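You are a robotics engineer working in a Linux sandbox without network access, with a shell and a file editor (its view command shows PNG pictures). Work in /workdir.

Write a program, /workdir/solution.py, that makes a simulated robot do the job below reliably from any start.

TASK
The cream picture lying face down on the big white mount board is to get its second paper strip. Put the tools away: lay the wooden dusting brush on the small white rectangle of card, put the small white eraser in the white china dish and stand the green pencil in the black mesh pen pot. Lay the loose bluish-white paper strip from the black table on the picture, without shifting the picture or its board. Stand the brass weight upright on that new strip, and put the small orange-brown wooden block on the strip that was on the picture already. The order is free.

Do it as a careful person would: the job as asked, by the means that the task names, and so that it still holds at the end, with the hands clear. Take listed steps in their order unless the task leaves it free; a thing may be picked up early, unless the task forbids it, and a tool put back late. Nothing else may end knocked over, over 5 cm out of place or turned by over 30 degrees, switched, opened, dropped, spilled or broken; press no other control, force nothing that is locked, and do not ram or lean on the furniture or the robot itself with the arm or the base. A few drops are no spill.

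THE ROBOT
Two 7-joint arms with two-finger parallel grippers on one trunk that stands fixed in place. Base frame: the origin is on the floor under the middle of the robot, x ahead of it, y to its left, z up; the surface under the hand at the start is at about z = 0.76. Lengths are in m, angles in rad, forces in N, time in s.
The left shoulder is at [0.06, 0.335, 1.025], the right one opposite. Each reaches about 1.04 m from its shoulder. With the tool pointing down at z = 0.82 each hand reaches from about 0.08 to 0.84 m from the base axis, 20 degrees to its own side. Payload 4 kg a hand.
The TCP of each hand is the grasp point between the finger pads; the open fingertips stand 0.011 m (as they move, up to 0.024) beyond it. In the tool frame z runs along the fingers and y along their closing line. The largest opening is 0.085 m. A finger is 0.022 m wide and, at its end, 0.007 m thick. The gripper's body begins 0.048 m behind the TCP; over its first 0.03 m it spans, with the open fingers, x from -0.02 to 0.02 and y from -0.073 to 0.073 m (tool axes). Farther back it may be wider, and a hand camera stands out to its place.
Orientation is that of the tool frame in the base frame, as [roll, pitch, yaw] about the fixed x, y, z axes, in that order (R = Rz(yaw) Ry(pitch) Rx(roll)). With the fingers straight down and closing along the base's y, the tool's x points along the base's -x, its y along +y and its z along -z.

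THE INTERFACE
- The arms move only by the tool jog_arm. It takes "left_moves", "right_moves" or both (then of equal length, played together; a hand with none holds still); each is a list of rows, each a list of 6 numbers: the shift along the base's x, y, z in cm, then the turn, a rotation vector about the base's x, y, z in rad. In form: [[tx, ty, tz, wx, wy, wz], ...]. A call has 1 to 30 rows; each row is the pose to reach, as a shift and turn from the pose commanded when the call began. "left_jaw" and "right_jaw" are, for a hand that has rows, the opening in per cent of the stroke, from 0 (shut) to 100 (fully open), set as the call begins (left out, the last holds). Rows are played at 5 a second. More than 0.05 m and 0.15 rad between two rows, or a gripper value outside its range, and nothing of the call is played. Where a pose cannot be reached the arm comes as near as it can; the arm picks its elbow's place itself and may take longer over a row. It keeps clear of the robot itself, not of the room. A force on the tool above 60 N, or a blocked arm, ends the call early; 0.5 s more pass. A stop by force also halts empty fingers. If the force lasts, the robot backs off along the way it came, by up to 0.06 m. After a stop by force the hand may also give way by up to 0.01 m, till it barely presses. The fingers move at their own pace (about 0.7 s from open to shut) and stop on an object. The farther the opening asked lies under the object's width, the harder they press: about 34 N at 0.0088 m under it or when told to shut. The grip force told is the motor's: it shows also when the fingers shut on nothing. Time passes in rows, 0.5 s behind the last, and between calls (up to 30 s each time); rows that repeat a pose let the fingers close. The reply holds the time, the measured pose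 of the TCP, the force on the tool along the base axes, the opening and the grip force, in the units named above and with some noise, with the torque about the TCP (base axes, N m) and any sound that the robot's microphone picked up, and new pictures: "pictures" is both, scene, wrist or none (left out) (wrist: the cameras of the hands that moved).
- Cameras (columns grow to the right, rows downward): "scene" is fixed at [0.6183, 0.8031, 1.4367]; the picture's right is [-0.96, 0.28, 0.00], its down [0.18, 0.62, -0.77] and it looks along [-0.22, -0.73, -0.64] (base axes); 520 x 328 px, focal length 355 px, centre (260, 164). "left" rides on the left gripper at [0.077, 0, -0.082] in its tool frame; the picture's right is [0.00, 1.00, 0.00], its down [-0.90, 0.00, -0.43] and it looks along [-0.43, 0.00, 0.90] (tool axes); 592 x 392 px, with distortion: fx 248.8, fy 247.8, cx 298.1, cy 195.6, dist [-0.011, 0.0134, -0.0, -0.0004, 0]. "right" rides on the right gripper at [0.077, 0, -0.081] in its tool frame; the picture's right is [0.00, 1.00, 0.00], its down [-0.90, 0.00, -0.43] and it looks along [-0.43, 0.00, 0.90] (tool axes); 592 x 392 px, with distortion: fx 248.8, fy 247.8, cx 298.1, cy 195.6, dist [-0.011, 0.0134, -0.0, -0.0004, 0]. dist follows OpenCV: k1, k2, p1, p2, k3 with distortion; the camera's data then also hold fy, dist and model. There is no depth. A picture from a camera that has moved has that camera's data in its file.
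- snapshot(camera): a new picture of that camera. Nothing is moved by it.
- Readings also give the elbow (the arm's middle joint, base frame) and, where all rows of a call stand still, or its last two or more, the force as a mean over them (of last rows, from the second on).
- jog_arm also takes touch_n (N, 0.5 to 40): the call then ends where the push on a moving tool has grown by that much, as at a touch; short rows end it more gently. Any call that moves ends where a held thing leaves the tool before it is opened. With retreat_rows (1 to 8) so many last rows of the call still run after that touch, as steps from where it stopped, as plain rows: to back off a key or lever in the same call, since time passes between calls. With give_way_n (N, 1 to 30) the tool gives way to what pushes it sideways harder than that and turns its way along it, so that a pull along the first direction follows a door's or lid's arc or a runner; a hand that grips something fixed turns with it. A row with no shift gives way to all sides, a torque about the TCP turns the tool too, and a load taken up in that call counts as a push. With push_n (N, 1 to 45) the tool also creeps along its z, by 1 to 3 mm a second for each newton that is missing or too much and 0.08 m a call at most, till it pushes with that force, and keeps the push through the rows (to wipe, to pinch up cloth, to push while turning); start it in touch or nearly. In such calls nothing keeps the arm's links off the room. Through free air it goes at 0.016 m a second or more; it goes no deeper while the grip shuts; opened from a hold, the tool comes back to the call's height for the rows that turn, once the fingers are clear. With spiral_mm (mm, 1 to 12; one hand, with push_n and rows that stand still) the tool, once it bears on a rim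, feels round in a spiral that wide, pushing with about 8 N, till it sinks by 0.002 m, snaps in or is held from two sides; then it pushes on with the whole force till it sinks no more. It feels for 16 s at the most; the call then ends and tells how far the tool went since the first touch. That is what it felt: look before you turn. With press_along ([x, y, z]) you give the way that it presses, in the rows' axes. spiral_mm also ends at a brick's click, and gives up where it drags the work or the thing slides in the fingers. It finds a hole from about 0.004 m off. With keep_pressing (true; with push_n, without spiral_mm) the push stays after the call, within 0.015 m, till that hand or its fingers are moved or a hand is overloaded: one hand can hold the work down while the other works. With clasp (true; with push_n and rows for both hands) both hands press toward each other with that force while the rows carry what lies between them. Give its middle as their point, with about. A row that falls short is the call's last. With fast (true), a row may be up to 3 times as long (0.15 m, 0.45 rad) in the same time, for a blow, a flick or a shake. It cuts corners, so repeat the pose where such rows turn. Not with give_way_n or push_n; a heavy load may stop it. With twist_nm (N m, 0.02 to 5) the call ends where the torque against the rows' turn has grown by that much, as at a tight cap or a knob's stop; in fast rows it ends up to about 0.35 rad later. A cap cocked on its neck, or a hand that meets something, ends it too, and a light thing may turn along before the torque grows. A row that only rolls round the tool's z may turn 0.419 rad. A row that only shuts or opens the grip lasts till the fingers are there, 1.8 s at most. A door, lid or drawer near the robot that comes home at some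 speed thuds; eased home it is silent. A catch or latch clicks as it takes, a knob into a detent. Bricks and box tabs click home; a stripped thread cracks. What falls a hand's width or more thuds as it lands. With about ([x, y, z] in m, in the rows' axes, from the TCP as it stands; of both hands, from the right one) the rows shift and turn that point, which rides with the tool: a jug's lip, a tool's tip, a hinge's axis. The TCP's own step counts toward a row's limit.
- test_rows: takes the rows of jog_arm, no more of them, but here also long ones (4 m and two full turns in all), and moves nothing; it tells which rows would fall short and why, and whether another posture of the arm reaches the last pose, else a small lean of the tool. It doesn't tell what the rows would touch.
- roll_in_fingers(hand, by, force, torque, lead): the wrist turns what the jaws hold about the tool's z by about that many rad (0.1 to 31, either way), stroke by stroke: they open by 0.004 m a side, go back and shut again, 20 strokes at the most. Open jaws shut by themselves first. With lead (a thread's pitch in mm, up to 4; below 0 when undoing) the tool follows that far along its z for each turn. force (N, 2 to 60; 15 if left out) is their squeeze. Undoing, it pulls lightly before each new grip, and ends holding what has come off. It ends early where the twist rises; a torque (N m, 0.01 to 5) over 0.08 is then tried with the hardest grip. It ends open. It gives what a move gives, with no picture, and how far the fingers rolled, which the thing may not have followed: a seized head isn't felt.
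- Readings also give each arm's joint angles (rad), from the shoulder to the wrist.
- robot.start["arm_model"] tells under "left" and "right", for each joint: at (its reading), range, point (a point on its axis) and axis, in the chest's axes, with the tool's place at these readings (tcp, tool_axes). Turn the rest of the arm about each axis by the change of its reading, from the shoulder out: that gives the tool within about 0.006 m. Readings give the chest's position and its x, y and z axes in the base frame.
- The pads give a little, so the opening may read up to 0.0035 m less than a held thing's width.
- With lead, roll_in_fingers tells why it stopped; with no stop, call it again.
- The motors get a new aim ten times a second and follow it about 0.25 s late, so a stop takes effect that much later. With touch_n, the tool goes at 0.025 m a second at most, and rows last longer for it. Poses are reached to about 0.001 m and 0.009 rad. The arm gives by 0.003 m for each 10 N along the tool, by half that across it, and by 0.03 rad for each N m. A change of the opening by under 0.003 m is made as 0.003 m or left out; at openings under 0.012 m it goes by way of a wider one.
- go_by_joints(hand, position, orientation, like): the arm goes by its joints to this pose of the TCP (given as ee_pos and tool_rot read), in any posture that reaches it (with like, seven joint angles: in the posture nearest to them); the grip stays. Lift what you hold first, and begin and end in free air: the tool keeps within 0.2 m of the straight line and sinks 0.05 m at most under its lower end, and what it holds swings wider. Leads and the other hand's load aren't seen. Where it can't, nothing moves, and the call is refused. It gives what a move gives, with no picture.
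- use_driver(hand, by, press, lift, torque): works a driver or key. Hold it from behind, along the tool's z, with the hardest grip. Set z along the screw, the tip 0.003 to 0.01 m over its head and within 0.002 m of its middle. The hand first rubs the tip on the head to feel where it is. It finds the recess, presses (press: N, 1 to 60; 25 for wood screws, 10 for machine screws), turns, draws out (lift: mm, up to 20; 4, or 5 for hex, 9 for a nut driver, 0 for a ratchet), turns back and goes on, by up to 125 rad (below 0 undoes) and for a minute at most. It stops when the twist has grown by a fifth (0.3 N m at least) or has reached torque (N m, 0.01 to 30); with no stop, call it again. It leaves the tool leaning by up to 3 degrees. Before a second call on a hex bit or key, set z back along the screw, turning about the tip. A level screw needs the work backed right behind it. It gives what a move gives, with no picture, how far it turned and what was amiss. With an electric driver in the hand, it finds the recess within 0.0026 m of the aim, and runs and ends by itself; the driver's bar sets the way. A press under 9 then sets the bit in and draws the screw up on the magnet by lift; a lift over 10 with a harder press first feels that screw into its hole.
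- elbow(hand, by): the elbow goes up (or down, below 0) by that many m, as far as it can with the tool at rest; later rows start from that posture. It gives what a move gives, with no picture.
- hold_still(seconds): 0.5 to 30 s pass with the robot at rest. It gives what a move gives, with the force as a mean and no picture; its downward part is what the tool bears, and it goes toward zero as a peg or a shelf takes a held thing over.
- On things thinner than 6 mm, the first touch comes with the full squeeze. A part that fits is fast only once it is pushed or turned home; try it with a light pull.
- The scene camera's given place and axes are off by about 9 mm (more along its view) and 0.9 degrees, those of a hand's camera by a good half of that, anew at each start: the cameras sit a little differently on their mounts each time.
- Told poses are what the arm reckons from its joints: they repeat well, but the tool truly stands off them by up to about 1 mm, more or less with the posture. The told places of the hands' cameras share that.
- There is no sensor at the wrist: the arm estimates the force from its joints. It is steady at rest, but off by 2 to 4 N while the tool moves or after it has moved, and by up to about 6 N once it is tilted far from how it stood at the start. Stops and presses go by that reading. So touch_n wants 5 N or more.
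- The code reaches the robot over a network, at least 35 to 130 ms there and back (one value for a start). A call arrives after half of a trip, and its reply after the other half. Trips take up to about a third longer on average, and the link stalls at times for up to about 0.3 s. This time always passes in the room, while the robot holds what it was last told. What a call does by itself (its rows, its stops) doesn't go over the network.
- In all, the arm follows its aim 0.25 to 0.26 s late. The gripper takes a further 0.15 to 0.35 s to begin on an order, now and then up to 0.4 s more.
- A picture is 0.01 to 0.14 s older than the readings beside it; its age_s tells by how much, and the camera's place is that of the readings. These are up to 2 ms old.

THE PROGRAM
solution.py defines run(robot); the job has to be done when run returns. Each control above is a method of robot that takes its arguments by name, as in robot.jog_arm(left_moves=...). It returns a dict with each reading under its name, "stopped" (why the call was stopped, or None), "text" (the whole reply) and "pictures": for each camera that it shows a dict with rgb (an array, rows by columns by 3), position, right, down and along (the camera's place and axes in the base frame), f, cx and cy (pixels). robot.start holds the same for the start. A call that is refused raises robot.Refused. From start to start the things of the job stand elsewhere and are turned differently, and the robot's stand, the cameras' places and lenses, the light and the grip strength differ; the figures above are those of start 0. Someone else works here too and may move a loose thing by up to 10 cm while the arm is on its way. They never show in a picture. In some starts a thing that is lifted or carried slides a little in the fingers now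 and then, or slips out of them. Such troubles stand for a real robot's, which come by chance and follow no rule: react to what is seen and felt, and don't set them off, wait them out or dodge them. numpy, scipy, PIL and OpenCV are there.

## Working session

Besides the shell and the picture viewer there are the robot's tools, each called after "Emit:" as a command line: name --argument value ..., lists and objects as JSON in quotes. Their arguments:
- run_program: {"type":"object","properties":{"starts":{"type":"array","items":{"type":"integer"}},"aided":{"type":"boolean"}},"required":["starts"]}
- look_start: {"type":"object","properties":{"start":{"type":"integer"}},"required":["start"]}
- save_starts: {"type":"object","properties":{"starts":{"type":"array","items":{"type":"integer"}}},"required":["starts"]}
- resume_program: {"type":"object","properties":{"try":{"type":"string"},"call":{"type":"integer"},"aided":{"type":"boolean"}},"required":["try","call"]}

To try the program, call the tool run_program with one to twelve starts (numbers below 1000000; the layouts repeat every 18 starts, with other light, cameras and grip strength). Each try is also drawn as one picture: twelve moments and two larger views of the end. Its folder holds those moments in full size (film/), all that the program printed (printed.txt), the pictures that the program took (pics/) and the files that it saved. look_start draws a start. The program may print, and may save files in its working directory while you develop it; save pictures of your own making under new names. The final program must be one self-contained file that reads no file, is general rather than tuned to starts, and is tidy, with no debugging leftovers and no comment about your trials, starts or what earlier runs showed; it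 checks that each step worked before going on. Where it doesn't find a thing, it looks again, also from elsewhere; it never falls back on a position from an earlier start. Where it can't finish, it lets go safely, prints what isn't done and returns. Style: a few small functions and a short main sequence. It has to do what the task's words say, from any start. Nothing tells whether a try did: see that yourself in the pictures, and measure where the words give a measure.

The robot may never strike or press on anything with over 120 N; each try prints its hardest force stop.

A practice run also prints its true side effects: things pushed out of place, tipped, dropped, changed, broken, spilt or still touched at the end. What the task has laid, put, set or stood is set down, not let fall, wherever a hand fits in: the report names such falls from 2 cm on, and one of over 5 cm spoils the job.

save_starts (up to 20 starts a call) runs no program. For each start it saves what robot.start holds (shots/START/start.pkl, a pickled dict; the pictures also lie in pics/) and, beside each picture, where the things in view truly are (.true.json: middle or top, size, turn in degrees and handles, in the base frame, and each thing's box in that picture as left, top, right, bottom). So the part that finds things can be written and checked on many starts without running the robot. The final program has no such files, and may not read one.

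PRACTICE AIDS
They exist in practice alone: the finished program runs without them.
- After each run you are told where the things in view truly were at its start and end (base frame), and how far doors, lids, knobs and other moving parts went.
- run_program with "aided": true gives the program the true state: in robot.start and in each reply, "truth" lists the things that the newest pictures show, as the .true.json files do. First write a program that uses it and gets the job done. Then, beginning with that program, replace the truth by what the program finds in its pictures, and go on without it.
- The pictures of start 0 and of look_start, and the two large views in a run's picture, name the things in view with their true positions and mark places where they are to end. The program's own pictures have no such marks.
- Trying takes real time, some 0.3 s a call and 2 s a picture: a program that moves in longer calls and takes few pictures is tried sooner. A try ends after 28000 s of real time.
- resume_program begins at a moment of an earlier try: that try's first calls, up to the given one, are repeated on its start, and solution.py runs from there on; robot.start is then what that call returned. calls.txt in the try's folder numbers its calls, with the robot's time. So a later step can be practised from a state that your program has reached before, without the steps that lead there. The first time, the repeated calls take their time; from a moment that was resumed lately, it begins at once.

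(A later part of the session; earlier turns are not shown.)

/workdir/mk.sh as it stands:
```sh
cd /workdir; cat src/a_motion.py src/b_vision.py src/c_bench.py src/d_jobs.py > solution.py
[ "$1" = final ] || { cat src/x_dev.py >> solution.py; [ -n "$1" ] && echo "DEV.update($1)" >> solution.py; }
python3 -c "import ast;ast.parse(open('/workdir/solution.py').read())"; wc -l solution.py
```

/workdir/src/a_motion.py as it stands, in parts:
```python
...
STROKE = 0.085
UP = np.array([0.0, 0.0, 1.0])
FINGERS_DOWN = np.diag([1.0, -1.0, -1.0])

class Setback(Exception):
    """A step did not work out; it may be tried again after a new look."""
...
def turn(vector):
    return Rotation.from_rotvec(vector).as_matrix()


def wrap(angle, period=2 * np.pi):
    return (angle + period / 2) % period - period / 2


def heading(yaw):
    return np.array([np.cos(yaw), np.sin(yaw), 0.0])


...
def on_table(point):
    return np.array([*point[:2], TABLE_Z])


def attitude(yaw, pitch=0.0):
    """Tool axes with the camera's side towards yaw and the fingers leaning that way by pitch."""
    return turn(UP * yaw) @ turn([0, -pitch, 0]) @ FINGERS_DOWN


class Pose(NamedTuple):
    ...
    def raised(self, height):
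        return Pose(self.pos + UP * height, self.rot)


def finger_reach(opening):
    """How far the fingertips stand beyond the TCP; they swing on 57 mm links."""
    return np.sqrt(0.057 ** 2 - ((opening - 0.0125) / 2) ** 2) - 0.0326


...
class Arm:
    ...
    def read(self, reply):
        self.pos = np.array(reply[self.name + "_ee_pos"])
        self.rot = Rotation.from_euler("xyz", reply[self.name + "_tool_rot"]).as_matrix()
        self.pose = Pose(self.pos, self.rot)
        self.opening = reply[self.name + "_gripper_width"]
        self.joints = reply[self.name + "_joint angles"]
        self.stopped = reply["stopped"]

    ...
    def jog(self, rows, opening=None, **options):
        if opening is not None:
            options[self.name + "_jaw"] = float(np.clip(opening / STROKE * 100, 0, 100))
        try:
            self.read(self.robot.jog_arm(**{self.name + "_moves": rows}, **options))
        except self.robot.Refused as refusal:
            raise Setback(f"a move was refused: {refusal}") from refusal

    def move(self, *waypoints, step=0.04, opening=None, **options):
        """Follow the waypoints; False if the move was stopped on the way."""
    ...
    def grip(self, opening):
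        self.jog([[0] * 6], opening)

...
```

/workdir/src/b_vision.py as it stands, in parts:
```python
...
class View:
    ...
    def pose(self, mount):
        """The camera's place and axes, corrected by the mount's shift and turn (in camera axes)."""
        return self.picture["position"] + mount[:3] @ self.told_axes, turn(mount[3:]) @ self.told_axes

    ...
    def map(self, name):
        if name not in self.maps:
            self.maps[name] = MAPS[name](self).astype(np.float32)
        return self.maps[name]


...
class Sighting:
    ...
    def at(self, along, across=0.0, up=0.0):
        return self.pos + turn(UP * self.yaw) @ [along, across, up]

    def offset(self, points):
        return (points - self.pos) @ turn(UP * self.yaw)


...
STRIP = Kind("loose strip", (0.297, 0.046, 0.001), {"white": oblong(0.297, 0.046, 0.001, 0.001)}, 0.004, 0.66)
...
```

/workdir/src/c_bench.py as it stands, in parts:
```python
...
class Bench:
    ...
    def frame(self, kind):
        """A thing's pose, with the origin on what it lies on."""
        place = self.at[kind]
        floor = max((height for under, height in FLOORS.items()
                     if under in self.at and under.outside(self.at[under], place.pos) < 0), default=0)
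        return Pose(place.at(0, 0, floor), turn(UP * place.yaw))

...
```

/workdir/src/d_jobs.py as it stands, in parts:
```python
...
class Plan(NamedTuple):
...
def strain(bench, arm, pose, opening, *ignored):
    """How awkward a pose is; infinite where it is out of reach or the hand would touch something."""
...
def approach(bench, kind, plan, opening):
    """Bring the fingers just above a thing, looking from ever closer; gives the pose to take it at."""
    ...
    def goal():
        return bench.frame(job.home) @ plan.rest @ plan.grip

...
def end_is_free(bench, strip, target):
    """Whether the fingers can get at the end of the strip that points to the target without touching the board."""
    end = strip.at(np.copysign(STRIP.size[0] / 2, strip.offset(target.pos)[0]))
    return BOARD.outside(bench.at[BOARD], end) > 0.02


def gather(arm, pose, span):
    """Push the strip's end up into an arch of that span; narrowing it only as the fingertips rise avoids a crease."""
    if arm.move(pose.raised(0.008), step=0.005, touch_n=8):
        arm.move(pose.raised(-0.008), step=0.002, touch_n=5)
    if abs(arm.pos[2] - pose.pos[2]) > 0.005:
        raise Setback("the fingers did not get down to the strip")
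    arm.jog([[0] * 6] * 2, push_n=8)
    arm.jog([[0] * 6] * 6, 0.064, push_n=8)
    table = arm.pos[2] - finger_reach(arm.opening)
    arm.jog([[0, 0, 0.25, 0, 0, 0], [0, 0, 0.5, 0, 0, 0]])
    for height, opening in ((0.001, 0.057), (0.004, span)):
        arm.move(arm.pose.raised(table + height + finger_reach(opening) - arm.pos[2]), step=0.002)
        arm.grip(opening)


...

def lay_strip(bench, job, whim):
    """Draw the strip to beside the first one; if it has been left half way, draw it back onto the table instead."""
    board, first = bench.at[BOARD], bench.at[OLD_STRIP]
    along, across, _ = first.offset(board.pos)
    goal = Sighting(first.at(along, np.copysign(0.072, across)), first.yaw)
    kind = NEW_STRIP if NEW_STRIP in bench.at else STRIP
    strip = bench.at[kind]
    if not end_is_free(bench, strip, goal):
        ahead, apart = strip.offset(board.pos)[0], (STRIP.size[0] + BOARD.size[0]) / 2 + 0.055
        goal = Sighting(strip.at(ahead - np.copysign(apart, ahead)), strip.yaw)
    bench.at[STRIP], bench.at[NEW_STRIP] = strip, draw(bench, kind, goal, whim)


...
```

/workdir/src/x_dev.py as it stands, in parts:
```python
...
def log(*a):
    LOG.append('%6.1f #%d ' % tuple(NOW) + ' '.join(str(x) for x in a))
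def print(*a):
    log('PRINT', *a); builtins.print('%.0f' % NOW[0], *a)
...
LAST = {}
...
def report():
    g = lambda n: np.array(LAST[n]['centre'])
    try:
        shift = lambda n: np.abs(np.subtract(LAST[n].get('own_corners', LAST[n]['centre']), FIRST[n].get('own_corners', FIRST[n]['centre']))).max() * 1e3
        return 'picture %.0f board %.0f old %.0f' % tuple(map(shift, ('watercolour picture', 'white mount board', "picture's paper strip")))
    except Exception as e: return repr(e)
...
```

```bash
cd /workdir; cat src/c_bench.py; cat src/x_dev.py
```

```text
# ---------------------------------------------------------------- keeping track of the table

CAMERA = np.array([0.077, 0.0, -0.082])
CELL = 0.005
GRID = table_grid(np.arange(0.1, 1.1, CELL), np.arange(-0.7, 0.8, CELL))
CLUTTER_HEIGHT = 0.032
FLOORS = {BOARD: 0.0015, CARD: 0.001, DISH: 0.004}
TWINS = {OLD_STRIP: NEW_STRIP, NEW_STRIP: OLD_STRIP}


class Places(dict):
    def __missing__(self, kind):
        raise Setback(f"the {kind.name} has not been found")


class Bench:
    """Where things are, and the looks that keep this up to date."""

    def __init__(self, robot):
        self.robot = robot
        self.arms = [Arm(robot, "left"), Arm(robot, "right")]
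        self.at = Places()
        self.clutter = np.ones(GRID.shape[:2])

    def other(self, arm):
        return self.arms[arm is self.arms[0]]

    def frame(self, kind):
        """A thing's pose, with the origin on what it lies on."""
        place = self.at[kind]
        floor = max((height for under, height in FLOORS.items()
                     if under in self.at and under.outside(self.at[under], place.pos) < 0), default=0)
        return Pose(place.at(0, 0, floor), turn(UP * place.yaw))

    def clearance(self, points, *ignored):
        """How far each point is from everything that stands on the table."""
        cells = np.moveaxis((points - GRID[0, 0])[..., :2] / CELL, -1, 0)
        height = points[..., 2] - TABLE_Z
        aside = ndimage.map_coordinates(self.clutter, cells, order=1, mode="nearest")
        gaps = [np.maximum(aside, height - CLUTTER_HEIGHT)]
        gaps += [np.maximum(kind.outside(place, points), height - kind.size[2])
                 for kind, place in self.at.items() if kind.size[2] > 0.005 and kind not in ignored]
        return np.min(gaps, axis=0)

    def safe(self, pose):
        """The pose, raised if need be until the hand can swing over everything."""
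        tallest = max(kind.size[2] for kind in [POT, *self.at])
        lowest = pose.place(hand_points(0.02))[:, 2].min()
        return pose.raised(max(TABLE_Z + tallest + 0.06 - lowest, 0))

    def swing(self, arm, pose):
        """Take an empty hand up, and over to a place above the pose."""
        above = self.safe(arm.pose)
        if above.pos[2] > arm.pos[2] + 0.005:
            arm.move(above)
        pos, rot = self.safe(pose)
        arm.swing(arm.within_reach(pos, rot), rot)
        if arm.opening < STROKE - 0.005:
            arm.grip(STROKE)

    def park(self, arm):
        rest = Pose(arm.shoulder + [0.34, arm.side * 0.25, 0], attitude(arm.side * 0.6))
        if np.linalg.norm(arm.pos - rest.pos) > 0.05:
            self.swing(arm, rest)

    def travel(self, arm, pose):
        self.park(self.other(arm))
        self.swing(arm, pose)

    def view(self, arm):
        return View(self.robot.snapshot(camera=arm.name)["pictures"][arm.name], arm)

    def vantage(self, arm, point, distance, pitches=(0.2, 0.0, 0.4, -0.2, 0.6, -0.4, 0.8, -0.6, 1.0), aside=0.0):
        """A pose that has the point in good view of the hand's camera."""
        for pitch in pitches:
            rot = attitude(bearing(point - arm.shoulder) + aside, pitch)
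            pose = self.safe(Pose(point - rot @ (CAMERA + distance * np.array([-0.25, 0, 0.97])), rot))
            if arm.reaches(*pose):
                break
        return pose

    def look_at(self, point, distance=0.3, aside=0.0, far_hand=False):
        arm = sorted(self.arms, key=lambda arm: np.linalg.norm(point - arm.shoulder))[far_hand]
        self.travel(arm, self.vantage(arm, point, distance, aside=aside))
        return self.view(arm)

    def sweep(self):
        """Views straight down that cover the table within reach."""
        for arm, out in product(self.arms[::-1], (0.53, 0.72)):
            rot = attitude(0, 0.3 if out < 0.6 else 0.44)
            self.travel(arm, Pose([out, 0.04 + arm.side * 0.26, TABLE_Z + 0.4] - rot @ CAMERA, rot))
            yield self.view(arm)

    def allowed(self, kind, places):
        """Where a thing may be, to tell it from others that look much like it."""
        fit = np.full(places.shape[:-1], True)
        if kind.host:
            host, margin = kind.host
            fit &= host.outside(self.at[host], places) < margin
        if kind in (ERASER, STRIP):
            fit &= self.clearance(places, ERASER) > 0.004
        if kind in TWINS:
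            fit &= np.abs(self.at[BOARD].offset(places)[..., 1]) < 0.08
        if TWINS.get(kind) in self.at:
            fit &= kind.outside(self.at[TWINS[kind]], places) > 0.01
        return fit

    def match(self, view, kind, centre, radius):
        found = search(view, kind, centre, radius, lambda places: self.allowed(kind, places))
        if found.score > 0.4 * kind.least:
            found = refine(view, kind, found)
            found.score *= self.allowed(kind, found.pos[None])[0]
        return found

    def locate(self, view, kind, known=None, radius=0.13):
        """Find a thing at or near its last known place; gives how far it has moved, or None."""
        known = known or self.at[kind]
        near = refine(view, kind, known)
        if near.seen < 0.2:
            return None
        found = self.match(view, kind, known.pos, radius)
        enough = max(found.score - 0.05, 0.8 * kind.least * max(near.seen, 0.5))
        if near.score > enough and self.allowed(kind, near.pos[None])[0]:
            found = near
        elif found.score < kind.least:
            return None
        turned = wrap(found.yaw - known.yaw, kind.period) if kind.period else 0.0
        self.at[kind] = Sighting(found.pos, known.yaw + turned, found.score)
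        return np.linalg.norm(found.pos - known.pos) + abs(turned) * kind.radius

    def spot(self, views, kind):
        """Find a thing anywhere in the views."""
        best = max((self.match(view, kind, view.eye, 0.4) for view in views), key=lambda found: found.score)
        if best.score > kind.least:
            self.at[kind] = best
        return best.score > kind.least

    def find(self, kind, placed=None):
        """Look for a thing, also as it shows once placed: where it was, from other sides and all over the table."""
        looks = list(dict.fromkeys([placed or kind, kind]))
        lasts = [self.at[look] for look in looks if look in self.at]
        sides = ((0.3, 0), (0.36, 0, True), (0.36, 0.9), (0.36, -0.9))
        spots = (np.array([x, y, TABLE_Z]) for y, x in product((0.4, 0.15, -0.1, -0.35), (0.4, 0.6, 0.8)))
        near = ((self.look_at(last.pos, *side), last) for last, side in product(lasts, sides))
        far = ((view, None) for view in chain(self.sweep(), map(self.look_at, spots)))
        for view, last in chain(near, far):
            for look in looks:
                if self.locate(view, look, last, 0.2) is not None if last else self.spot([view], look):
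                    for former in set(looks) - {look}:
                        self.at.pop(former, None)
                    return view
        raise Setback(f"the {kind.name} is nowhere to be seen")

    def map_clutter(self, views):
        """Distances from whatever else shows pale on the black table."""
        points = GRID + UP * 0.025
        seen = np.array([view.sample(view.clear, points) > 0.99 for view in views])
        pale = np.array([view.sample(view.value, points) > 105 for view in views])
        solid = (pale | ~seen).all(0) & seen.any(0)
        for kind, place in self.at.items():
            solid &= kind.outside(place, GRID) > 0.02
        patches, _ = ndimage.label(solid)
        solid &= np.bincount(patches.ravel())[patches] * CELL ** 2 > 0.001
        solid = ndimage.binary_fill_holes(ndimage.binary_closing(solid, iterations=3))
        self.clutter = (ndimage.distance_transform_edt(~solid) - 0.5) * CELL

    def survey(self):
        pictures = self.robot.start["pictures"]
        views = [View(pictures[arm.name], arm) for arm in self.arms] + list(self.sweep())
        if not self.spot(views, BOARD):
            self.find(BOARD)
        for arm, distance, aside in zip(self.arms[::-1], (0.36, 0.3), (0.0, -1.3)):
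            self.travel(arm, self.vantage(arm, self.at[BOARD].pos, distance, aside=aside))
            views.append(self.view(arm))
        self.at[BOARD] = calibrate(views, self.at[BOARD])
        for kind in (CARD, STRIP, OLD_STRIP, DISH, POT, WEIGHT, BLOCK, PENCIL, BRUSH, ERASER):
            if kind is ERASER:
                self.map_clutter(views)
            if not self.spot(views, kind):
                with suppress(Setback):
                    self.find(kind)


import pickle, time, traceback, builtins
DEV = dict(jobs=None)
LOG = []
TRUTH = {}
VIEWS = []
NAMES = {DISHED_ERASER: 'eraser', POTTED_PENCIL: 'green pencil', BOARD: 'white mount board', CARD: 'mount board offcut', STRIP: 'paper strip', NEW_STRIP: 'paper strip', OLD_STRIP: "picture's paper strip", DISH: 'white china dish', POT: 'pen pot', WEIGHT: 'brass paper weight', BLOCK: 'pine offcut', PENCIL: 'green pencil', ERASER: 'eraser', BRUSH: 'flat dusting brush'}
NOW = [0.0, 0]
def log(*a):
    LOG.append('%6.1f #%d ' % tuple(NOW) + ' '.join(str(x) for x in a))
def print(*a):
    log('PRINT', *a); builtins.print('%.0f' % NOW[0], *a)
def note_truth(r):
    for t in r.get('truth') or []:
        o = TRUTH.get(t['name'])
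        if o and np.linalg.norm(np.subtract(o['centre'], t['centre'])) > 0.0015:
            log('   truth', t['name'], o['centre'], '->', t['centre'], 'yaw', o.get('yaw'), t.get('yaw'), 'tilt', t.get('tilt'), t.get('top_z'))
        if not o or np.linalg.norm(np.subtract(o['centre'], t['centre'])) > 0.0015: TRUTH[t['name']] = t
        LAST[t['name']] = t; FIRST.setdefault(t['name'], t)
LAST = {}
class Logged:
    def __init__(s, robot): s.robot = robot; s.start = robot.start; s.Refused = robot.Refused; note_truth(robot.start)
    def __getattr__(s, name):
        def call(**k):
            NOW[1] += 1
            try: r = getattr(s.robot, name)(**k)
            except s.robot.Refused as e:
                log('REFUSED', name, str(e)[:300]); raise
            NOW[0] = r.get('time', NOW[0])
            if name != 'snapshot':
                h = k.get('hand') or ('left' if 'left_moves' in k else 'right')
                log(name, h[0], len(k.get(h + '_moves', [])), {a: (round(b, 1) if isinstance(b, float) else b) for a, b in k.items() if a in ('touch_n', 'push_n', h + '_jaw')},
                    np.round(r[h + '_ee_pos'], 4).tolist(), 'w%.4f' % r[h + '_gripper_width'], 'F', np.round(r[h + '_ft_force']).astype(int).tolist(), 'q', np.round(r[h + '_joint angles'], 1).tolist(), (r['stopped'] or '')[:90],
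                    *[l[:160] for l in r['text'].split('\n') if 'sound' in l or 'short' in l or 'heard' in l])
            note_truth(r)
            return r
        return call
def mark(bench, arm, tag):
    bench.robot.snapshot(camera='scene'); bench.view(arm)
    t = LAST.get('paper strip'); log('MARK', tag, t and (t['corners'], t['top_z'], t['lies_open']))
def _err(kind, s):
    t = LAST.get(NAMES[kind])
    if not t: return ''
    d = (s.pos - t['centre'])[:2] * 1000
    return 'err %.1f %.1f' % tuple(d)
_view, _locate, _spot, _choose, _run = Bench.view, Bench.locate, Bench.spot, choose, run
def view_(s, arm):
    v = _view(s, arm); VIEWS.append(dict(call=NOW[1], hand=arm.name, pic=v.picture, pos=arm.pos, rot=arm.rot, opening=arm.opening, load=arm.load, mount=arm.mount, at={k.name: (p.pos, p.yaw) for k, p in s.at.items()}, truth=dict(LAST)))
    return v
def locate_(s, view, kind, *a):
    m = _locate(s, view, kind, *a); p = s.at.get(kind) or a[0]
    log('  locate', kind.name, None if m is None else 'moved %.4f score %.2f' % (m, p.score), np.round(p.pos[:2], 4).tolist(), 'yaw %.0f' % np.degrees(p.yaw), _err(kind, p)); return m
def spot_(s, views, kind):
    ok = _spot(s, views, kind); p = s.at.get(kind)
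    log('  spot', kind.name, ok, *(('score %.2f' % p.score, np.round(p.pos[:2], 4).tolist(), _err(kind, p)) if ok else ())); return ok
def choose_(bench, job, whim):
    p = _choose(bench, job, whim); log('PLAN', job.thing.name, p.arm.name, 'cost %.2f' % p.cost, p.hold, 'pitch %.2f' % np.arctan2(p.grip.rot[2, 0], -p.grip.rot[2, 2]), 'tilt %.2f' % p.pick.rot[2, 1]); return p
Bench.view, Bench.locate, Bench.spot, choose = view_, locate_, spot_, choose_
FIRST = {}
def report():
    g = lambda n: np.array(LAST[n]['centre'])
    try:
        shift = lambda n: np.abs(np.subtract(LAST[n].get('own_corners', LAST[n]['centre']), FIRST[n].get('own_corners', FIRST[n]['centre']))).max() * 1e3
        return 'picture %.0f board %.0f old %.0f' % tuple(map(shift, ('watercolour picture', 'white mount board', "picture's paper strip")))
    except Exception as e: return repr(e)
_carry, _move, _draw = carry, Arm.move, draw
DROPS = {}
def carry(bench, kind, plan, goal):
    fr = DROPS.get(kind.name)
    if not fr: return _carry(bench, kind, plan, goal)
    f = fr.pop(0); arm = plan.arm
    def cut(*way, **k):
        _move(arm, *way[:max(int(len(way) * f), 1)], **k); log('INJECT drop', kind.name, f)
        arm.grip(plan.hold.width + 0.01); arm.grip(0); return False
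    arm.move = cut
    try: return _carry(bench, kind, plan, goal)
    finally: del arm.move
def move_(arm, *way, **k):
    if DROPS.get('strip') and 0.04 < arm.opening < 0.06 and not arm.load and k.get('step') == 0.012 and np.linalg.norm(way[0].pos - arm.pos) > 0.3:
        f = DROPS['strip'].pop(0); _move(arm, Pose(arm.pos + (way[0].pos - arm.pos) * f, way[0].rot), **k); log('INJECT drop strip', f); arm.grip(STROKE)
        if f > 0.2: return False
    return _move(arm, *way, **k)
Arm.move = move_
def draw(bench, kind, goal, whim):
    if 'shift' in DROPS:
        dx, dy, dyaw = DROPS.pop('shift'); s = bench.at[STRIP]; old = Sighting(s.pos, s.yaw)
        _draw(bench, kind, Sighting(s.pos + [dx, dy, 0], s.yaw + dyaw), 0); bench.at[STRIP] = old; log('INJECT shift')
    return _draw(bench, kind, goal, whim)
def run(robot):
    key = '%.4f' % robot.start['left_ee_pos'][0]
    DEV.update(DEV.get('by', {}).get(key, {})); DROPS.update(DEV.get('drops', {}))
    if DEV['jobs']: JOBS[:] = [JOBS[i] for i in DEV['jobs']]
    try: _run(Logged(robot))
    except Exception: print(traceback.format_exc())
    finally:
        log('END', report())
        open('log.txt', 'w').write('\n'.join(LOG) + '\n'); pickle.dump(VIEWS, open('views.pkl', 'wb'))
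```

```bash
cd /workdir; cp -r src old/src_v5 2>/dev/null; python3 - <<'E'
s=open('src/d_jobs.py').read()
a=s.index('def gather('); b=s.index('def lay_strip(')
new='''def gather(arm, pose, outward, span):
    """Push the strip's end up into an arch of that span and lift it; False if it slips.

    The outer fingertip stays on the table while the inner one tips up, so that the arch stays round."""
    if arm.move(pose.raised(0.008), step=0.005, touch_n=8):
        arm.move(pose.raised(-0.008), step=0.002, touch_n=5)
    if abs(arm.pos[2] - pose.pos[2]) > 0.005:
        raise Setback("the fingers did not get down to the strip")
    arm.jog([STILL] * 2, push_n=8)
    arm.jog([STILL] * 6, 0.065, push_n=8)
    for tilt, opening in ((0.035, 0.058), (0.05, span)):
        arm.jog([[0, 0, 0, *np.cross(UP, outward) * tilt * share] for share in (0.5, 1, 1)], push_n=6)
        arm.jog([STILL] * 5, opening, push_n=6)
    return arm.move(Pose(arm.pos + UP * 0.014, pose.rot), step=0.004)


def draw(bench, kind, goal, whim):
    """Draw the strip by its leading end, taken on the bare table, to the goal; gives where it was let go."""
    strip = bench.at[kind]
    if not end_is_free(bench, strip, goal):
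        raise Setback("the strip cannot be taken without shifting the picture")
    way, yaw = np.sign(strip.offset(goal.pos)[0]), strip.yaw + wrap(goal.yaw - strip.yaw, np.pi)
    lead, span = way * (STRIP.size[0] / 2 - 0.04 - 0.006 * whim), 0.052 - 0.008 * whim ** 0.5
    end = Pose(goal.pos, turn(UP * yaw))
    grips = [Pose(np.array([lead, 0, finger_reach(STROKE)]), turn([0, 0.01 * way, 0]) @ attitude(side * np.pi / 2))
             for side in (1, -1)]
    plan = min((Plan(whim * np.random.rand() + strain(bench, arm, bench.frame(kind) @ grip, STROKE)
                     + strain(bench, arm, end @ grip, STROKE), arm, grip)
                for arm, grip in product(bench.arms, grips)), key=lambda plan: plan.cost)
    if plan.cost == np.inf:
        raise Setback("no hand can draw the strip to its place")
    arm, start = plan.arm, approach(bench, kind, plan, STROKE)
    end = (end @ plan.pick).raised(finger_reach(span) - finger_reach(STROKE))
    if gather(arm, start, way * heading(strip.yaw), span) and arm.move(end.raised(0.022), step=0.012):
        arm.move(end.raised(0.009), step=0.004)
    arm.grip(STROKE)
    arm.move(arm.pose.raised(0.04), step=0.01)
    return Sighting(on_table(arm.pos) - lead * heading(yaw), yaw)


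'''
open('src/d_jobs.py','w').write(s[:a]+new+s[b:])
s=open('src/a_motion.py').read()
s=s.replace('UP = np.array([0.0, 0.0, 1.0])\n','STILL = [0] * 6\nUP = np.array([0.0, 0.0, 1.0])\n').replace('self.jog([[0] * 6], opening)','self.jog([STILL], opening)')
open('src/a_motion.py','w').write(s)
s=open('src/x_dev.py').read()
s=s.replace("""        return 'picture %.0f board %.0f old %.0f' % tuple(map(shift, ('watercolour picture', 'white mount board', "picture's paper strip")))""",
"""        return 'picture %.0f board %.0f old %.0f' % tuple(map(shift, ('watercolour picture', 'white mount board', "picture's paper strip"))) + ' strip top %.0f' % ((LAST['paper strip']['top_z'] - 0.76) * 1e3)""")
s=s.replace("        log('END', report())","        print('END', report())")
open('src/x_dev.py','w').write(s)
E
bash mk.sh "jobs=[3]"; cat tsum.py
```

```text
1138 solution.py
# per run: survey scores, failed looks, prints, end shift
import sys,re
for f in sys.argv[1:]:
    L=open(f+'/log.txt').read().split('\n'); sc={}; miss=[]; plan=False
    for l in L:
        plan|='PLAN' in l
        m=re.search(r'spot (.*) True score ([\d.]+)',l)
        if m and not plan: sc[m[1]]=m[2]
        m=re.search(r'#(\d+) +(spot|locate) (.*?) (False|None)',l)
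        if m: miss.append(m[3].replace(' ','_')[:9]+'#'+m[1])
    print(f.split('/')[-1],' '.join('%s%s'%(k[:3],v[1:]) for k,v in sc.items()),'|',L[-2].split('END')[-1],'| miss',len(miss),*miss[:10])
```

Emit:
run_program --starts '[4,16,52,55,45,47,48,49,50,51]' --aided true

```text
start 4: the program ran to its end; ended at 294 s after 112 calls; force stops 0; side effects: none; picture: runs/034_start4/film.png
truly, at the start (base frame, m): flat dusting brush middle [0.308, 0.27, 0.765], turned 0.0 degrees; mount board offcut middle [0.775, 0.299, 0.761], turned 149.0 degrees; eraser middle [0.328, 0.205, 0.767], turned 57.0 degrees; white china dish middle [0.4, -0.419, 0.781], turned 97.0 degrees; green pencil middle [0.572, 0.24, 0.764], turned 108.0 degrees; pen pot middle [0.711, 0.067, 0.809], turned -81.0 degrees; paper strip middle [0.33, -0.18, 0.76], its own corners [[0.302, -0.032, 0.76], [0.312, -0.329, 0.76], [0.358, -0.328, 0.761], [0.348, -0.031, 0.761]], 100% lying open; watercolour picture middle [0.375, 0.221, 0.761], its own corners [[0.287, 0.359, 0.762], [0.298, 0.076, 0.762], [0.462, 0.082, 0.762], [0.451, 0.365, 0.762]], 100% lying open; brass paper weight middle [0.432, -0.129, 0.782], turned 2.0 degrees; pine offcut middle [0.594, -0.012, 0.767], turned -87.0 degrees; picture's paper strip middle [0.432, 0.231, 0.762], its own corners [[0.403, 0.378, 0.763], [0.415, 0.081, 0.763], [0.461, 0.083, 0.762], [0.449, 0.38, 0.762]], 100% lying open; white mount board middle [0.376, 0.218, 0.761], turned -88.0 degrees; left turn button middle [0.653, -0.081, 0.792], turned to 0.0 degrees (shut 0.0, open 90.0); near turn button middle [0.541, -0.283, 0.792], turned to 0.0 degrees (shut 0.0, open 90.0); filler sheet middle [0.665, -0.271,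 0.785], its own corners [[0.57, -0.116, 0.785], [0.57, -0.426, 0.785], [0.76, -0.426, 0.785], [0.76, -0.116, 0.785]], 100% lying open; white window mat middle [0.665, -0.271, 0.784], turned -90.0 degrees
truly, at the end (base frame, m): flat dusting brush middle [0.308, 0.27, 0.765], turned 0.0 degrees; mount board offcut middle [0.775, 0.299, 0.761], turned 149.0 degrees; eraser middle [0.328, 0.205, 0.767], turned 57.0 degrees; white china dish middle [0.4, -0.419, 0.781], turned 97.0 degrees; green pencil middle [0.572, 0.24, 0.764], turned 108.0 degrees; pen pot middle [0.711, 0.067, 0.809], turned -81.0 degrees; paper strip middle [0.33, -0.18, 0.76], its own corners [[0.302, -0.032, 0.76], [0.312, -0.329, 0.76], [0.358, -0.328, 0.761], [0.348, -0.031, 0.761]], 100% lying open; watercolour picture middle [0.375, 0.221, 0.761], its own corners [[0.287, 0.359, 0.762], [0.298, 0.076, 0.762], [0.462, 0.082, 0.762], [0.451, 0.365, 0.762]], 100% lying open; brass paper weight middle [0.432, -0.129, 0.782], turned 2.0 degrees; pine offcut middle [0.594, -0.012, 0.767], turned -87.0 degrees; picture's paper strip middle [0.432, 0.231, 0.762], its own corners [[0.403, 0.378, 0.763], [0.415, 0.081, 0.763], [0.461, 0.083, 0.762], [0.449, 0.38, 0.762]], 100% lying open; fourth length of tape middle [0.399, 0.568, 0.775], its own corners [[0.406, 0.584, 0.761], [0.399, 0.552, 0.761], [0.4, 0.551, 0.79], [0.407, 0.584, 0.79]], 19% lying open; opened tape roll middle [0.421, 0.564, 0.775], turned -90.0 degrees; third length of tape middle [0.414, 0.542, 0.775], its own corners [[0.399, 0.551, 0.761], [0.43, 0.54, 0.761], [0.431, 0.541, 0.79], [0.4, 0.55, 0.79]], 18% lying open; second length of tape middle [0.442, 0.554, 0.775], its own corners [[0.431, 0.54, 0.761], [0.445, 0.573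, 0.761], [0.445, 0.569, 0.79], [0.432, 0.541, 0.79]], 19% lying open; bone folder middle [0.325, -0.7, 0.763], turned 78.0 degrees
truly, parts that move: left turn button turns from 0 (shut) to 90 (open) degrees: 0 at the start, 0 to 0 on the way, 0 at the end; near turn button turns from 0 (shut) to 90 (open) degrees: 0 at the start, 0 to 0 on the way, 0 at the end; right turn button turns from 0 (shut) to 90 (open) degrees: 0 at the start, 0 to 0 on the way, 0 at the end
48 Trying again to lay the second strip on the picture: no hand can draw the strip to its place.
69 Trying again to lay the second strip on the picture: no hand can draw the strip to its place.
84 Trying again to lay the second strip on the picture: no hand can draw the strip to its place.
98 Trying again to lay the second strip on the picture: no hand can draw the strip to its place.
113 Trying again to lay the second strip on the picture: no hand can draw the strip to its place.
128 Trying again to lay the second strip on the picture: no hand can draw the strip to its place.
143 Trying again to lay the second strip on the picture: no hand can draw the strip to its place.
157 Trying again to lay the second strip on the picture: no hand can draw the strip to its place.
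172 Could not lay the second strip on the picture: it went wrong too often.
172 Trying again to lay the second strip on the picture: no hand can draw the strip to its place.
187 Trying again to lay the second strip on the picture: no hand can draw the strip to its place.
202 Trying again to lay the second strip on the picture: no hand can draw the strip to its place.
216 Trying again to lay the second strip on the picture: no hand can draw the strip to its place.
231 Trying again to lay the second strip on the picture: no hand can draw the strip to its place.
246 Trying again to lay the second strip on the picture: no hand can draw the strip to its place.
261 Trying again to lay the second strip on the picture: no hand can draw the strip to its place.
275 Trying again to lay the second strip on the picture: no hand can draw the strip to its place.
290 Could not lay the second strip on the picture: it went wrong too often.
294 Not done: lay the second strip on the picture.
294 END picture 0 board 0 old 0 strip top 2

start 16: the program ran to its end; ended at 272 s after 112 calls; force stops 0; side effects: none; picture: runs/034_start16/film.png
truly, at the start (base frame, m): flat dusting brush middle [0.408, 0.27, 0.765], turned 0.0 degrees; mount board offcut middle [0.892, 0.322, 0.761], turned 52.0 degrees; eraser middle [0.432, 0.107, 0.767], turned -3.0 degrees; white china dish middle [0.478, -0.421, 0.781], turned 134.0 degrees; green pencil middle [0.806, 0.2, 0.764], turned -166.0 degrees; pen pot middle [0.841, 0.081, 0.809], turned 53.0 degrees; paper strip middle [0.43, -0.18, 0.76], its own corners [[0.402, -0.032, 0.76], [0.412, -0.329, 0.76], [0.458, -0.328, 0.761], [0.448, -0.031, 0.761]], 100% lying open; watercolour picture middle [0.475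, 0.22, 0.761], its own corners [[0.387, 0.359, 0.762], [0.398, 0.076, 0.763], [0.562, 0.082, 0.762], [0.551, 0.365, 0.762]], 100% lying open; brass paper weight middle [0.737, 0.113, 0.782], turned -69.0 degrees; pine offcut middle [0.674, 0.311, 0.767], turned -130.0 degrees; picture's paper strip middle [0.532, 0.23, 0.762], its own corners [[0.503, 0.378, 0.763], [0.515, 0.081, 0.763], [0.562, 0.083, 0.762], [0.549, 0.38, 0.762]], 100% lying open; white mount board middle [0.476, 0.218, 0.761], turned -88.0 degrees; third length of tape middle [0.514, 0.542, 0.775], its own corners [[0.5, 0.551, 0.761], [0.53, 0.54, 0.761], [0.531, 0.541, 0.79], [0.5, 0.55, 0.79]], 18% lying open; second length of tape middle [0.542, 0.554, 0.775], its own corners [[0.531, 0.54, 0.761], [0.545, 0.573, 0.761], [0.546, 0.569, 0.79], [0.532, 0.541, 0.79]], 19% lying open; opened tape roll middle [0.521, 0.564, 0.775], turned -90.0 degrees; fourth length of tape middle [0.499, 0.568, 0.775], its own corners [[0.506, 0.584, 0.761], [0.499, 0.552, 0.761], [0.5, 0.551, 0.79], [0.507, 0.584, 0.79]], 19% lying open
truly, at the end (base frame, m): flat dusting brush middle [0.408, 0.27, 0.765], turned 0.0 degrees; mount board offcut middle [0.892, 0.322, 0.761], turned 52.0 degrees; eraser middle [0.432, 0.107, 0.767], turned -3.0 degrees; white china dish middle [0.478, -0.421, 0.781], turned 134.0 degrees; green pencil middle [0.806, 0.2, 0.764], turned -166.0 degrees; pen pot middle [0.841, 0.081, 0.809], turned 53.0 degrees; paper strip middle [0.43, -0.18, 0.76], its own corners [[0.402, -0.032, 0.76], [0.412, -0.329, 0.76], [0.458, -0.328, 0.761], [0.448, -0.031, 0.761]], 100% lying open; watercolour picture middle [0.475, 0.22, 0.761], its own corners [[0.387, 0.359, 0.762], [0.398,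 0.076, 0.763], [0.562, 0.082, 0.762], [0.551, 0.365, 0.762]], 100% lying open; brass paper weight middle [0.737, 0.113, 0.782], turned -69.0 degrees; pine offcut middle [0.674, 0.311, 0.767], turned -130.0 degrees; picture's paper strip middle [0.532, 0.23, 0.762], its own corners [[0.503, 0.378, 0.763], [0.515, 0.081, 0.763], [0.562, 0.083, 0.762], [0.549, 0.38, 0.762]], 100% lying open; fourth length of tape middle [0.499, 0.568, 0.775], its own corners [[0.506, 0.584, 0.761], [0.499, 0.552, 0.761], [0.5, 0.551, 0.79], [0.507, 0.584, 0.79]], 19% lying open; third length of tape middle [0.514, 0.542, 0.775], its own corners [[0.5, 0.551, 0.761], [0.53, 0.54, 0.761], [0.531, 0.541, 0.79], [0.5, 0.55, 0.79]], 18% lying open; opened tape roll middle [0.521, 0.564, 0.775], turned -90.0 degrees; second length of tape middle [0.542, 0.554, 0.775], its own corners [[0.531, 0.54, 0.761], [0.545, 0.573, 0.761], [0.546, 0.569, 0.79], [0.532, 0.541, 0.79]], 19% lying open; bone folder middle [0.425, -0.7, 0.763], turned 78.0 degrees
truly, parts that move: near turn button turns from 0 (shut) to 90 (open) degrees: 0 at the start, 0 to 0 on the way, 0 at the end
46 Trying again to lay the second strip on the picture: no hand can draw the strip to its place.
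66 Trying again to lay the second strip on the picture: no hand can draw the strip to its place.
80 Trying again to lay the second strip on the picture: no hand can draw the strip to its place.
93 Trying again to lay the second strip on the picture: no hand can draw the strip to its place.
107 Trying again to lay the second strip on the picture: no hand can draw the strip to its place.
120 Trying again to lay the second strip on the picture: no hand can draw the strip to its place.
134 Trying again to lay the second strip on the picture: no hand can draw the strip to its place.
147 Trying again to lay the second strip on the picture: no hand can draw the strip to its place.
161 Could not lay the second strip on the picture: it went wrong too often.
161 Trying again to lay the second strip on the picture: no hand can draw the strip to its place.
174 Trying again to lay the second strip on the picture: no hand can draw the strip to its place.
188 Trying again to lay the second strip on the picture: no hand can draw the strip to its place.
201 Trying again to lay the second strip on the picture: no hand can draw the strip to its place.
214 Trying again to lay the second strip on the picture: no hand can draw the strip to its place.
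228 Trying again to lay the second strip on the picture: no hand can draw the strip to its place.
241 Trying again to lay the second strip on the picture: no hand can draw the strip to its place.
255 Trying again to lay the second strip on the picture: no hand can draw the strip to its place.
268 Could not lay the second strip on the picture: it went wrong too often.
272 Not done: lay the second strip on the picture.
272 END picture 0 board 0 old 0 strip top 2

start 52: the program ran to its end; ended at 273 s after 127 calls; force stops 0; side effects: none; picture: runs/034_start52/film.png
truly, at the start (base frame, m): flat dusting brush middle [0.408, 0.27, 0.765], turned 0.0 degrees; mount board offcut middle [0.892, 0.322, 0.761], turned 52.0 degrees; eraser middle [0.432, 0.107, 0.767], turned -3.0 degrees; white china dish middle [0.478, -0.421, 0.781], turned 134.0 degrees; green pencil middle [0.806, 0.2, 0.764], turned -166.0 degrees; pen pot middle [0.841, 0.081, 0.809], turned 53.0 degrees; paper strip middle [0.43, -0.18, 0.76], its own corners [[0.402, -0.032, 0.76], [0.412, -0.329, 0.76], [0.458, -0.328, 0.761], [0.448, -0.031, 0.761]], 100% lying open; watercolour picture middle [0.475, 0.221, 0.761], its own corners [[0.387, 0.359, 0.762], [0.398, 0.076, 0.763], [0.562, 0.082, 0.762], [0.551, 0.365, 0.762]], 100% lying open; brass paper weight middle [0.737, 0.113, 0.782], turned -69.0 degrees; pine offcut middle [0.674, 0.311, 0.767], turned -129.0 degrees; picture's paper strip middle [0.532, 0.231, 0.762], its own corners [[0.503, 0.378, 0.763], [0.515, 0.081, 0.763], [0.561, 0.083, 0.762], [0.549, 0.38, 0.762]], 100% lying open; white mount board middle [0.476, 0.218, 0.761], turned -88.0 degrees
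truly, at the end (base frame, m): flat dusting brush middle [0.408, 0.27, 0.765], turned 0.0 degrees; mount board offcut middle [0.892, 0.322, 0.761], turned 52.0 degrees; eraser middle [0.432, 0.107, 0.767], turned -3.0 degrees; white china dish middle [0.478, -0.421, 0.781], turned 134.0 degrees; green pencil middle [0.806, 0.2, 0.764], turned -166.0 degrees; pen pot middle [0.841, 0.081, 0.809], turned 53.0 degrees; paper strip middle [0.418, -0.242, 0.762], its own corners [[0.377, -0.099, 0.76], [0.414, -0.391, 0.761], [0.46, -0.385, 0.76], [0.423, -0.093, 0.761]], 100% lying open; watercolour picture middle [0.475, 0.221, 0.761], its own corners [[0.387, 0.359, 0.762], [0.398, 0.076, 0.763], [0.562, 0.082, 0.762], [0.551, 0.365, 0.762]], 100% lying open; brass paper weight middle [0.737, 0.113, 0.782], turned -69.0 degrees; pine offcut middle [0.674, 0.311, 0.767], turned -129.0 degrees; picture's paper strip middle [0.532, 0.231, 0.762], its own corners [[0.503, 0.378, 0.763], [0.515, 0.081, 0.763], [0.561, 0.083, 0.762], [0.549, 0.38, 0.762]], 100% lying open; fourth length of tape middle [0.499, 0.568, 0.775], its own corners [[0.506, 0.584, 0.761], [0.499, 0.552, 0.761], [0.5, 0.551, 0.79], [0.507, 0.584, 0.79]], 19% lying open; third length of tape middle [0.514, 0.542, 0.775], its own corners [[0.499, 0.551, 0.761], [0.53, 0.54, 0.761], [0.531, 0.541, 0.79], [0.5, 0.55, 0.79]], 18% lying open; opened tape roll middle [0.521, 0.564, 0.775], turned -90.0 degrees; second length of tape middle [0.542, 0.554, 0.775], its own corners [[0.531, 0.54, 0.761], [0.545, 0.573, 0.761], [0.545, 0.569, 0.79], [0.532, 0.541, 0.79]], 19% lying open; bone folder middle [0.425, -0.7, 0.763], turned 78.0 degrees
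truly, parts that move: near turn button turns from 0 (shut) to 90 (open) degrees: 0 at the start, 0 to 0 on the way, 0 at the end
46 Trying again to lay the second strip on the picture: no hand can draw the strip to its place.
66 Trying again to lay the second strip on the picture: no hand can draw the strip to its place.
109 Trying again to lay the second strip on the picture: no hand can draw the strip to its place.
122 Trying again to lay the second strip on the picture: no hand can draw the strip to its place.
134 Trying again to lay the second strip on the picture: no hand can draw the strip to its place.
146 Trying again to lay the second strip on the picture: no hand can draw the strip to its place.
159 Trying again to lay the second strip on the picture: no hand can draw the strip to its place.
171 Could not lay the second strip on the picture: it went wrong too often.
171 Trying again to lay the second strip on the picture: no hand can draw the strip to its place.
183 Trying again to lay the second strip on the picture: no hand can draw the strip to its place.
196 Trying again to lay the second strip on the picture: no hand can draw the strip to its place.
208 Trying again to lay the second strip on the picture: no hand can draw the strip to its place.
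220 Trying again to lay the second strip on the picture: no hand can draw the strip to its place.
233 Trying again to lay the second strip on the picture: no hand can draw the strip to its place.
245 Trying again to lay the second strip on the picture: no hand can draw the strip to its place.
258 Trying again to lay the second strip on the picture: no hand can draw the strip to its place.
270 Could not lay the second strip on the picture: it went wrong too often.
273 Not done: lay the second strip on the picture.
273 END picture 0 board 0 old 0 strip top 12

start 55: the program ran to its end; ended at 268 s after 112 calls; force stops 0; side effects: none; picture: runs/034_start55/film.png
truly, at the start (base frame, m): flat dusting brush middle [0.358, 0.32, 0.765], turned 0.0 degrees; mount board offcut middle [0.716, 0.282, 0.761], turned -5.0 degrees; eraser middle [0.397, 0.191, 0.767], turned -162.0 degrees; white china dish middle [0.495, -0.179, 0.781], turned -16.0 degrees; green pencil middle [0.573, 0.353, 0.764], turned -80.0 degrees; pen pot middle [0.775, 0.096, 0.809], turned 51.0 degrees; paper strip middle [0.38, -0.13, 0.76], its own corners [[0.352, 0.018, 0.76], [0.362, -0.279, 0.76], [0.408, -0.278, 0.761], [0.398, 0.019, 0.761]], 100% lying open; watercolour picture middle [0.425, 0.27, 0.761], its own corners [[0.337, 0.409, 0.762], [0.348, 0.126, 0.762], [0.512, 0.132, 0.762], [0.501, 0.415, 0.762]], 100% lying open; brass paper weight middle [0.473, -0.016, 0.782], turned 175.0 degrees; pine offcut middle [0.639, 0.03, 0.767], turned -127.0 degrees; picture's paper strip middle [0.482, 0.28, 0.762], its own corners [[0.453, 0.428, 0.763], [0.465, 0.131, 0.763], [0.512, 0.133, 0.762], [0.499, 0.43, 0.762]], 100% lying open; white mount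 board middle [0.426, 0.268, 0.761], turned -88.0 degrees; third length of tape middle [0.464, 0.592, 0.775], its own corners [[0.45, 0.601, 0.761], [0.48, 0.59, 0.761], [0.481, 0.591, 0.79], [0.45, 0.6, 0.79]], 18% lying open; aluminium ruler middle [0.622, 0.533, 0.764], turned -88.0 degrees; second length of tape middle [0.492, 0.604, 0.775], its own corners [[0.481, 0.59, 0.761], [0.495, 0.623, 0.761], [0.496, 0.619, 0.79], [0.482, 0.591, 0.79]], 19% lying open
truly, at the end (base frame, m): flat dusting brush middle [0.358, 0.32, 0.765], turned 0.0 degrees; mount board offcut middle [0.716, 0.282, 0.761], turned -5.0 degrees; eraser middle [0.397, 0.191, 0.767], turned -162.0 degrees; white china dish middle [0.495, -0.179, 0.781], turned -16.0 degrees; green pencil middle [0.573, 0.353, 0.764], turned -80.0 degrees; pen pot middle [0.775, 0.096, 0.809], turned 51.0 degrees; paper strip middle [0.38, -0.13, 0.76], its own corners [[0.352, 0.018, 0.76], [0.362, -0.279, 0.76], [0.408, -0.278, 0.761], [0.398, 0.019, 0.761]], 100% lying open; watercolour picture middle [0.425, 0.27, 0.761], its own corners [[0.337, 0.409, 0.762], [0.348, 0.126, 0.762], [0.512, 0.132, 0.762], [0.501, 0.415, 0.762]], 100% lying open; brass paper weight middle [0.473, -0.016, 0.782], turned 175.0 degrees; pine offcut middle [0.639, 0.03, 0.767], turned -127.0 degrees; picture's paper strip middle [0.482, 0.28, 0.762], its own corners [[0.453, 0.428, 0.763], [0.465, 0.131, 0.763], [0.512, 0.133, 0.762], [0.499, 0.43, 0.762]], 100% lying open; fourth length of tape middle [0.449, 0.618, 0.775], its own corners [[0.456, 0.634, 0.761], [0.449, 0.602, 0.761], [0.45, 0.601, 0.79], [0.457, 0.634, 0.79]], 19% lying open; third length of tape middle [0.464, 0.592, 0.775], its own corners [[0.45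, 0.601, 0.761], [0.48, 0.59, 0.761], [0.481, 0.591, 0.79], [0.45, 0.6, 0.79]], 18% lying open; opened tape roll middle [0.471, 0.614, 0.775], turned -90.0 degrees; second length of tape middle [0.492, 0.604, 0.775], its own corners [[0.481, 0.59, 0.761], [0.495, 0.623, 0.761], [0.496, 0.619, 0.79], [0.482, 0.591, 0.79]], 19% lying open; bone folder middle [0.375, -0.65, 0.763], turned 78.0 degrees
truly, parts that move: near turn button turns from 0 (shut) to 90 (open) degrees: 0 at the start, 0 to 0 on the way, 0 at the end; left turn button turns from 0 (shut) to 90 (open) degrees: 0 at the start, 0 to 0 on the way, 0 at the end
45 Trying again to lay the second strip on the picture: no hand can draw the strip to its place.
65 Trying again to lay the second strip on the picture: no hand can draw the strip to its place.
78 Trying again to lay the second strip on the picture: no hand can draw the strip to its place.
91 Trying again to lay the second strip on the picture: no hand can draw the strip to its place.
105 Trying again to lay the second strip on the picture: no hand can draw the strip to its place.
118 Trying again to lay the second strip on the picture: no hand can draw the strip to its place.
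131 Trying again to lay the second strip on the picture: no hand can draw the strip to its place.
144 Trying again to lay the second strip on the picture: no hand can draw the strip to its place.
158 Could not lay the second strip on the picture: it went wrong too often.
158 Trying again to lay the second strip on the picture: no hand can draw the strip to its place.
171 Trying again to lay the second strip on the picture: no hand can draw the strip to its place.
184 Trying again to lay the second strip on the picture: no hand can draw the strip to its place.
198 Trying again to lay the second strip on the picture: no hand can draw the strip to its place.
211 Trying again to lay the second strip on the picture: no hand can draw the strip to its place.
224 Trying again to lay the second strip on the picture: no hand can draw the strip to its place.
238 Trying again to lay the second strip on the picture: no hand can draw the strip to its place.
251 Trying again to lay the second strip on the picture: no hand can draw the strip to its place.
264 Could not lay the second strip on the picture: it went wrong too often.
268 Not done: lay the second strip on the picture.
268 END picture 0 board 0 old 0 strip top 2

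start 45: the program ran to its end; ended at 291 s after 112 calls; force stops 0; side effects: none; picture: runs/034_start45/film.png
truly, at the start (base frame, m): flat dusting brush middle [0.308, 0.27, 0.765], turned 0.0 degrees; mount board offcut middle [0.764, 0.229, 0.761], turned 61.0 degrees; eraser middle [0.348, 0.174, 0.767], turned 56.0 degrees; white china dish middle [0.363, -0.47, 0.781], turned 96.0 degrees; green pencil middle [0.634, 0.39, 0.764], turned -5.0 degrees; pen pot middle [0.723, 0.018, 0.809], turned 134.0 degrees; paper strip middle [0.33, -0.18, 0.76], its own corners [[0.302, -0.032, 0.76], [0.312, -0.329, 0.76], [0.358, -0.328, 0.761], [0.348, -0.031, 0.761]], 100% lying open; watercolour picture middle [0.375, 0.22, 0.761], its own corners [[0.287, 0.359, 0.762], [0.298, 0.076, 0.762], [0.462, 0.082, 0.762], [0.451, 0.365, 0.762]], 100% lying open; brass paper weight middle [0.609, 0.096, 0.782], turned 39.0 degrees; pine offcut middle [0.4, -0.02, 0.767], turned -94.0 degrees; picture's paper strip middle [0.432, 0.23, 0.762], its own corners [[0.403, 0.378, 0.763], [0.415, 0.081, 0.763], [0.462, 0.083, 0.762], [0.449, 0.38, 0.762]], 100% lying open; white mount board middle [0.376, 0.218, 0.761], turned -88.0 degrees; near turn button middle [0.54, -0.283, 0.792], turned to 0.0 degrees (shut 0.0, open 90.0); left turn button middle [0.653, -0.081, 0.792], turned to 0.0 degrees (shut 0.0, open 90.0); filler sheet middle [0.665, -0.271, 0.785], its own corners [[0.57, -0.116, 0.785], [0.57, -0.426, 0.785], [0.76, -0.426, 0.785], [0.76, -0.116, 0.785]], 100% lying open; white window mat middle [0.665, -0.271, 0.784], turned -90.0 degrees
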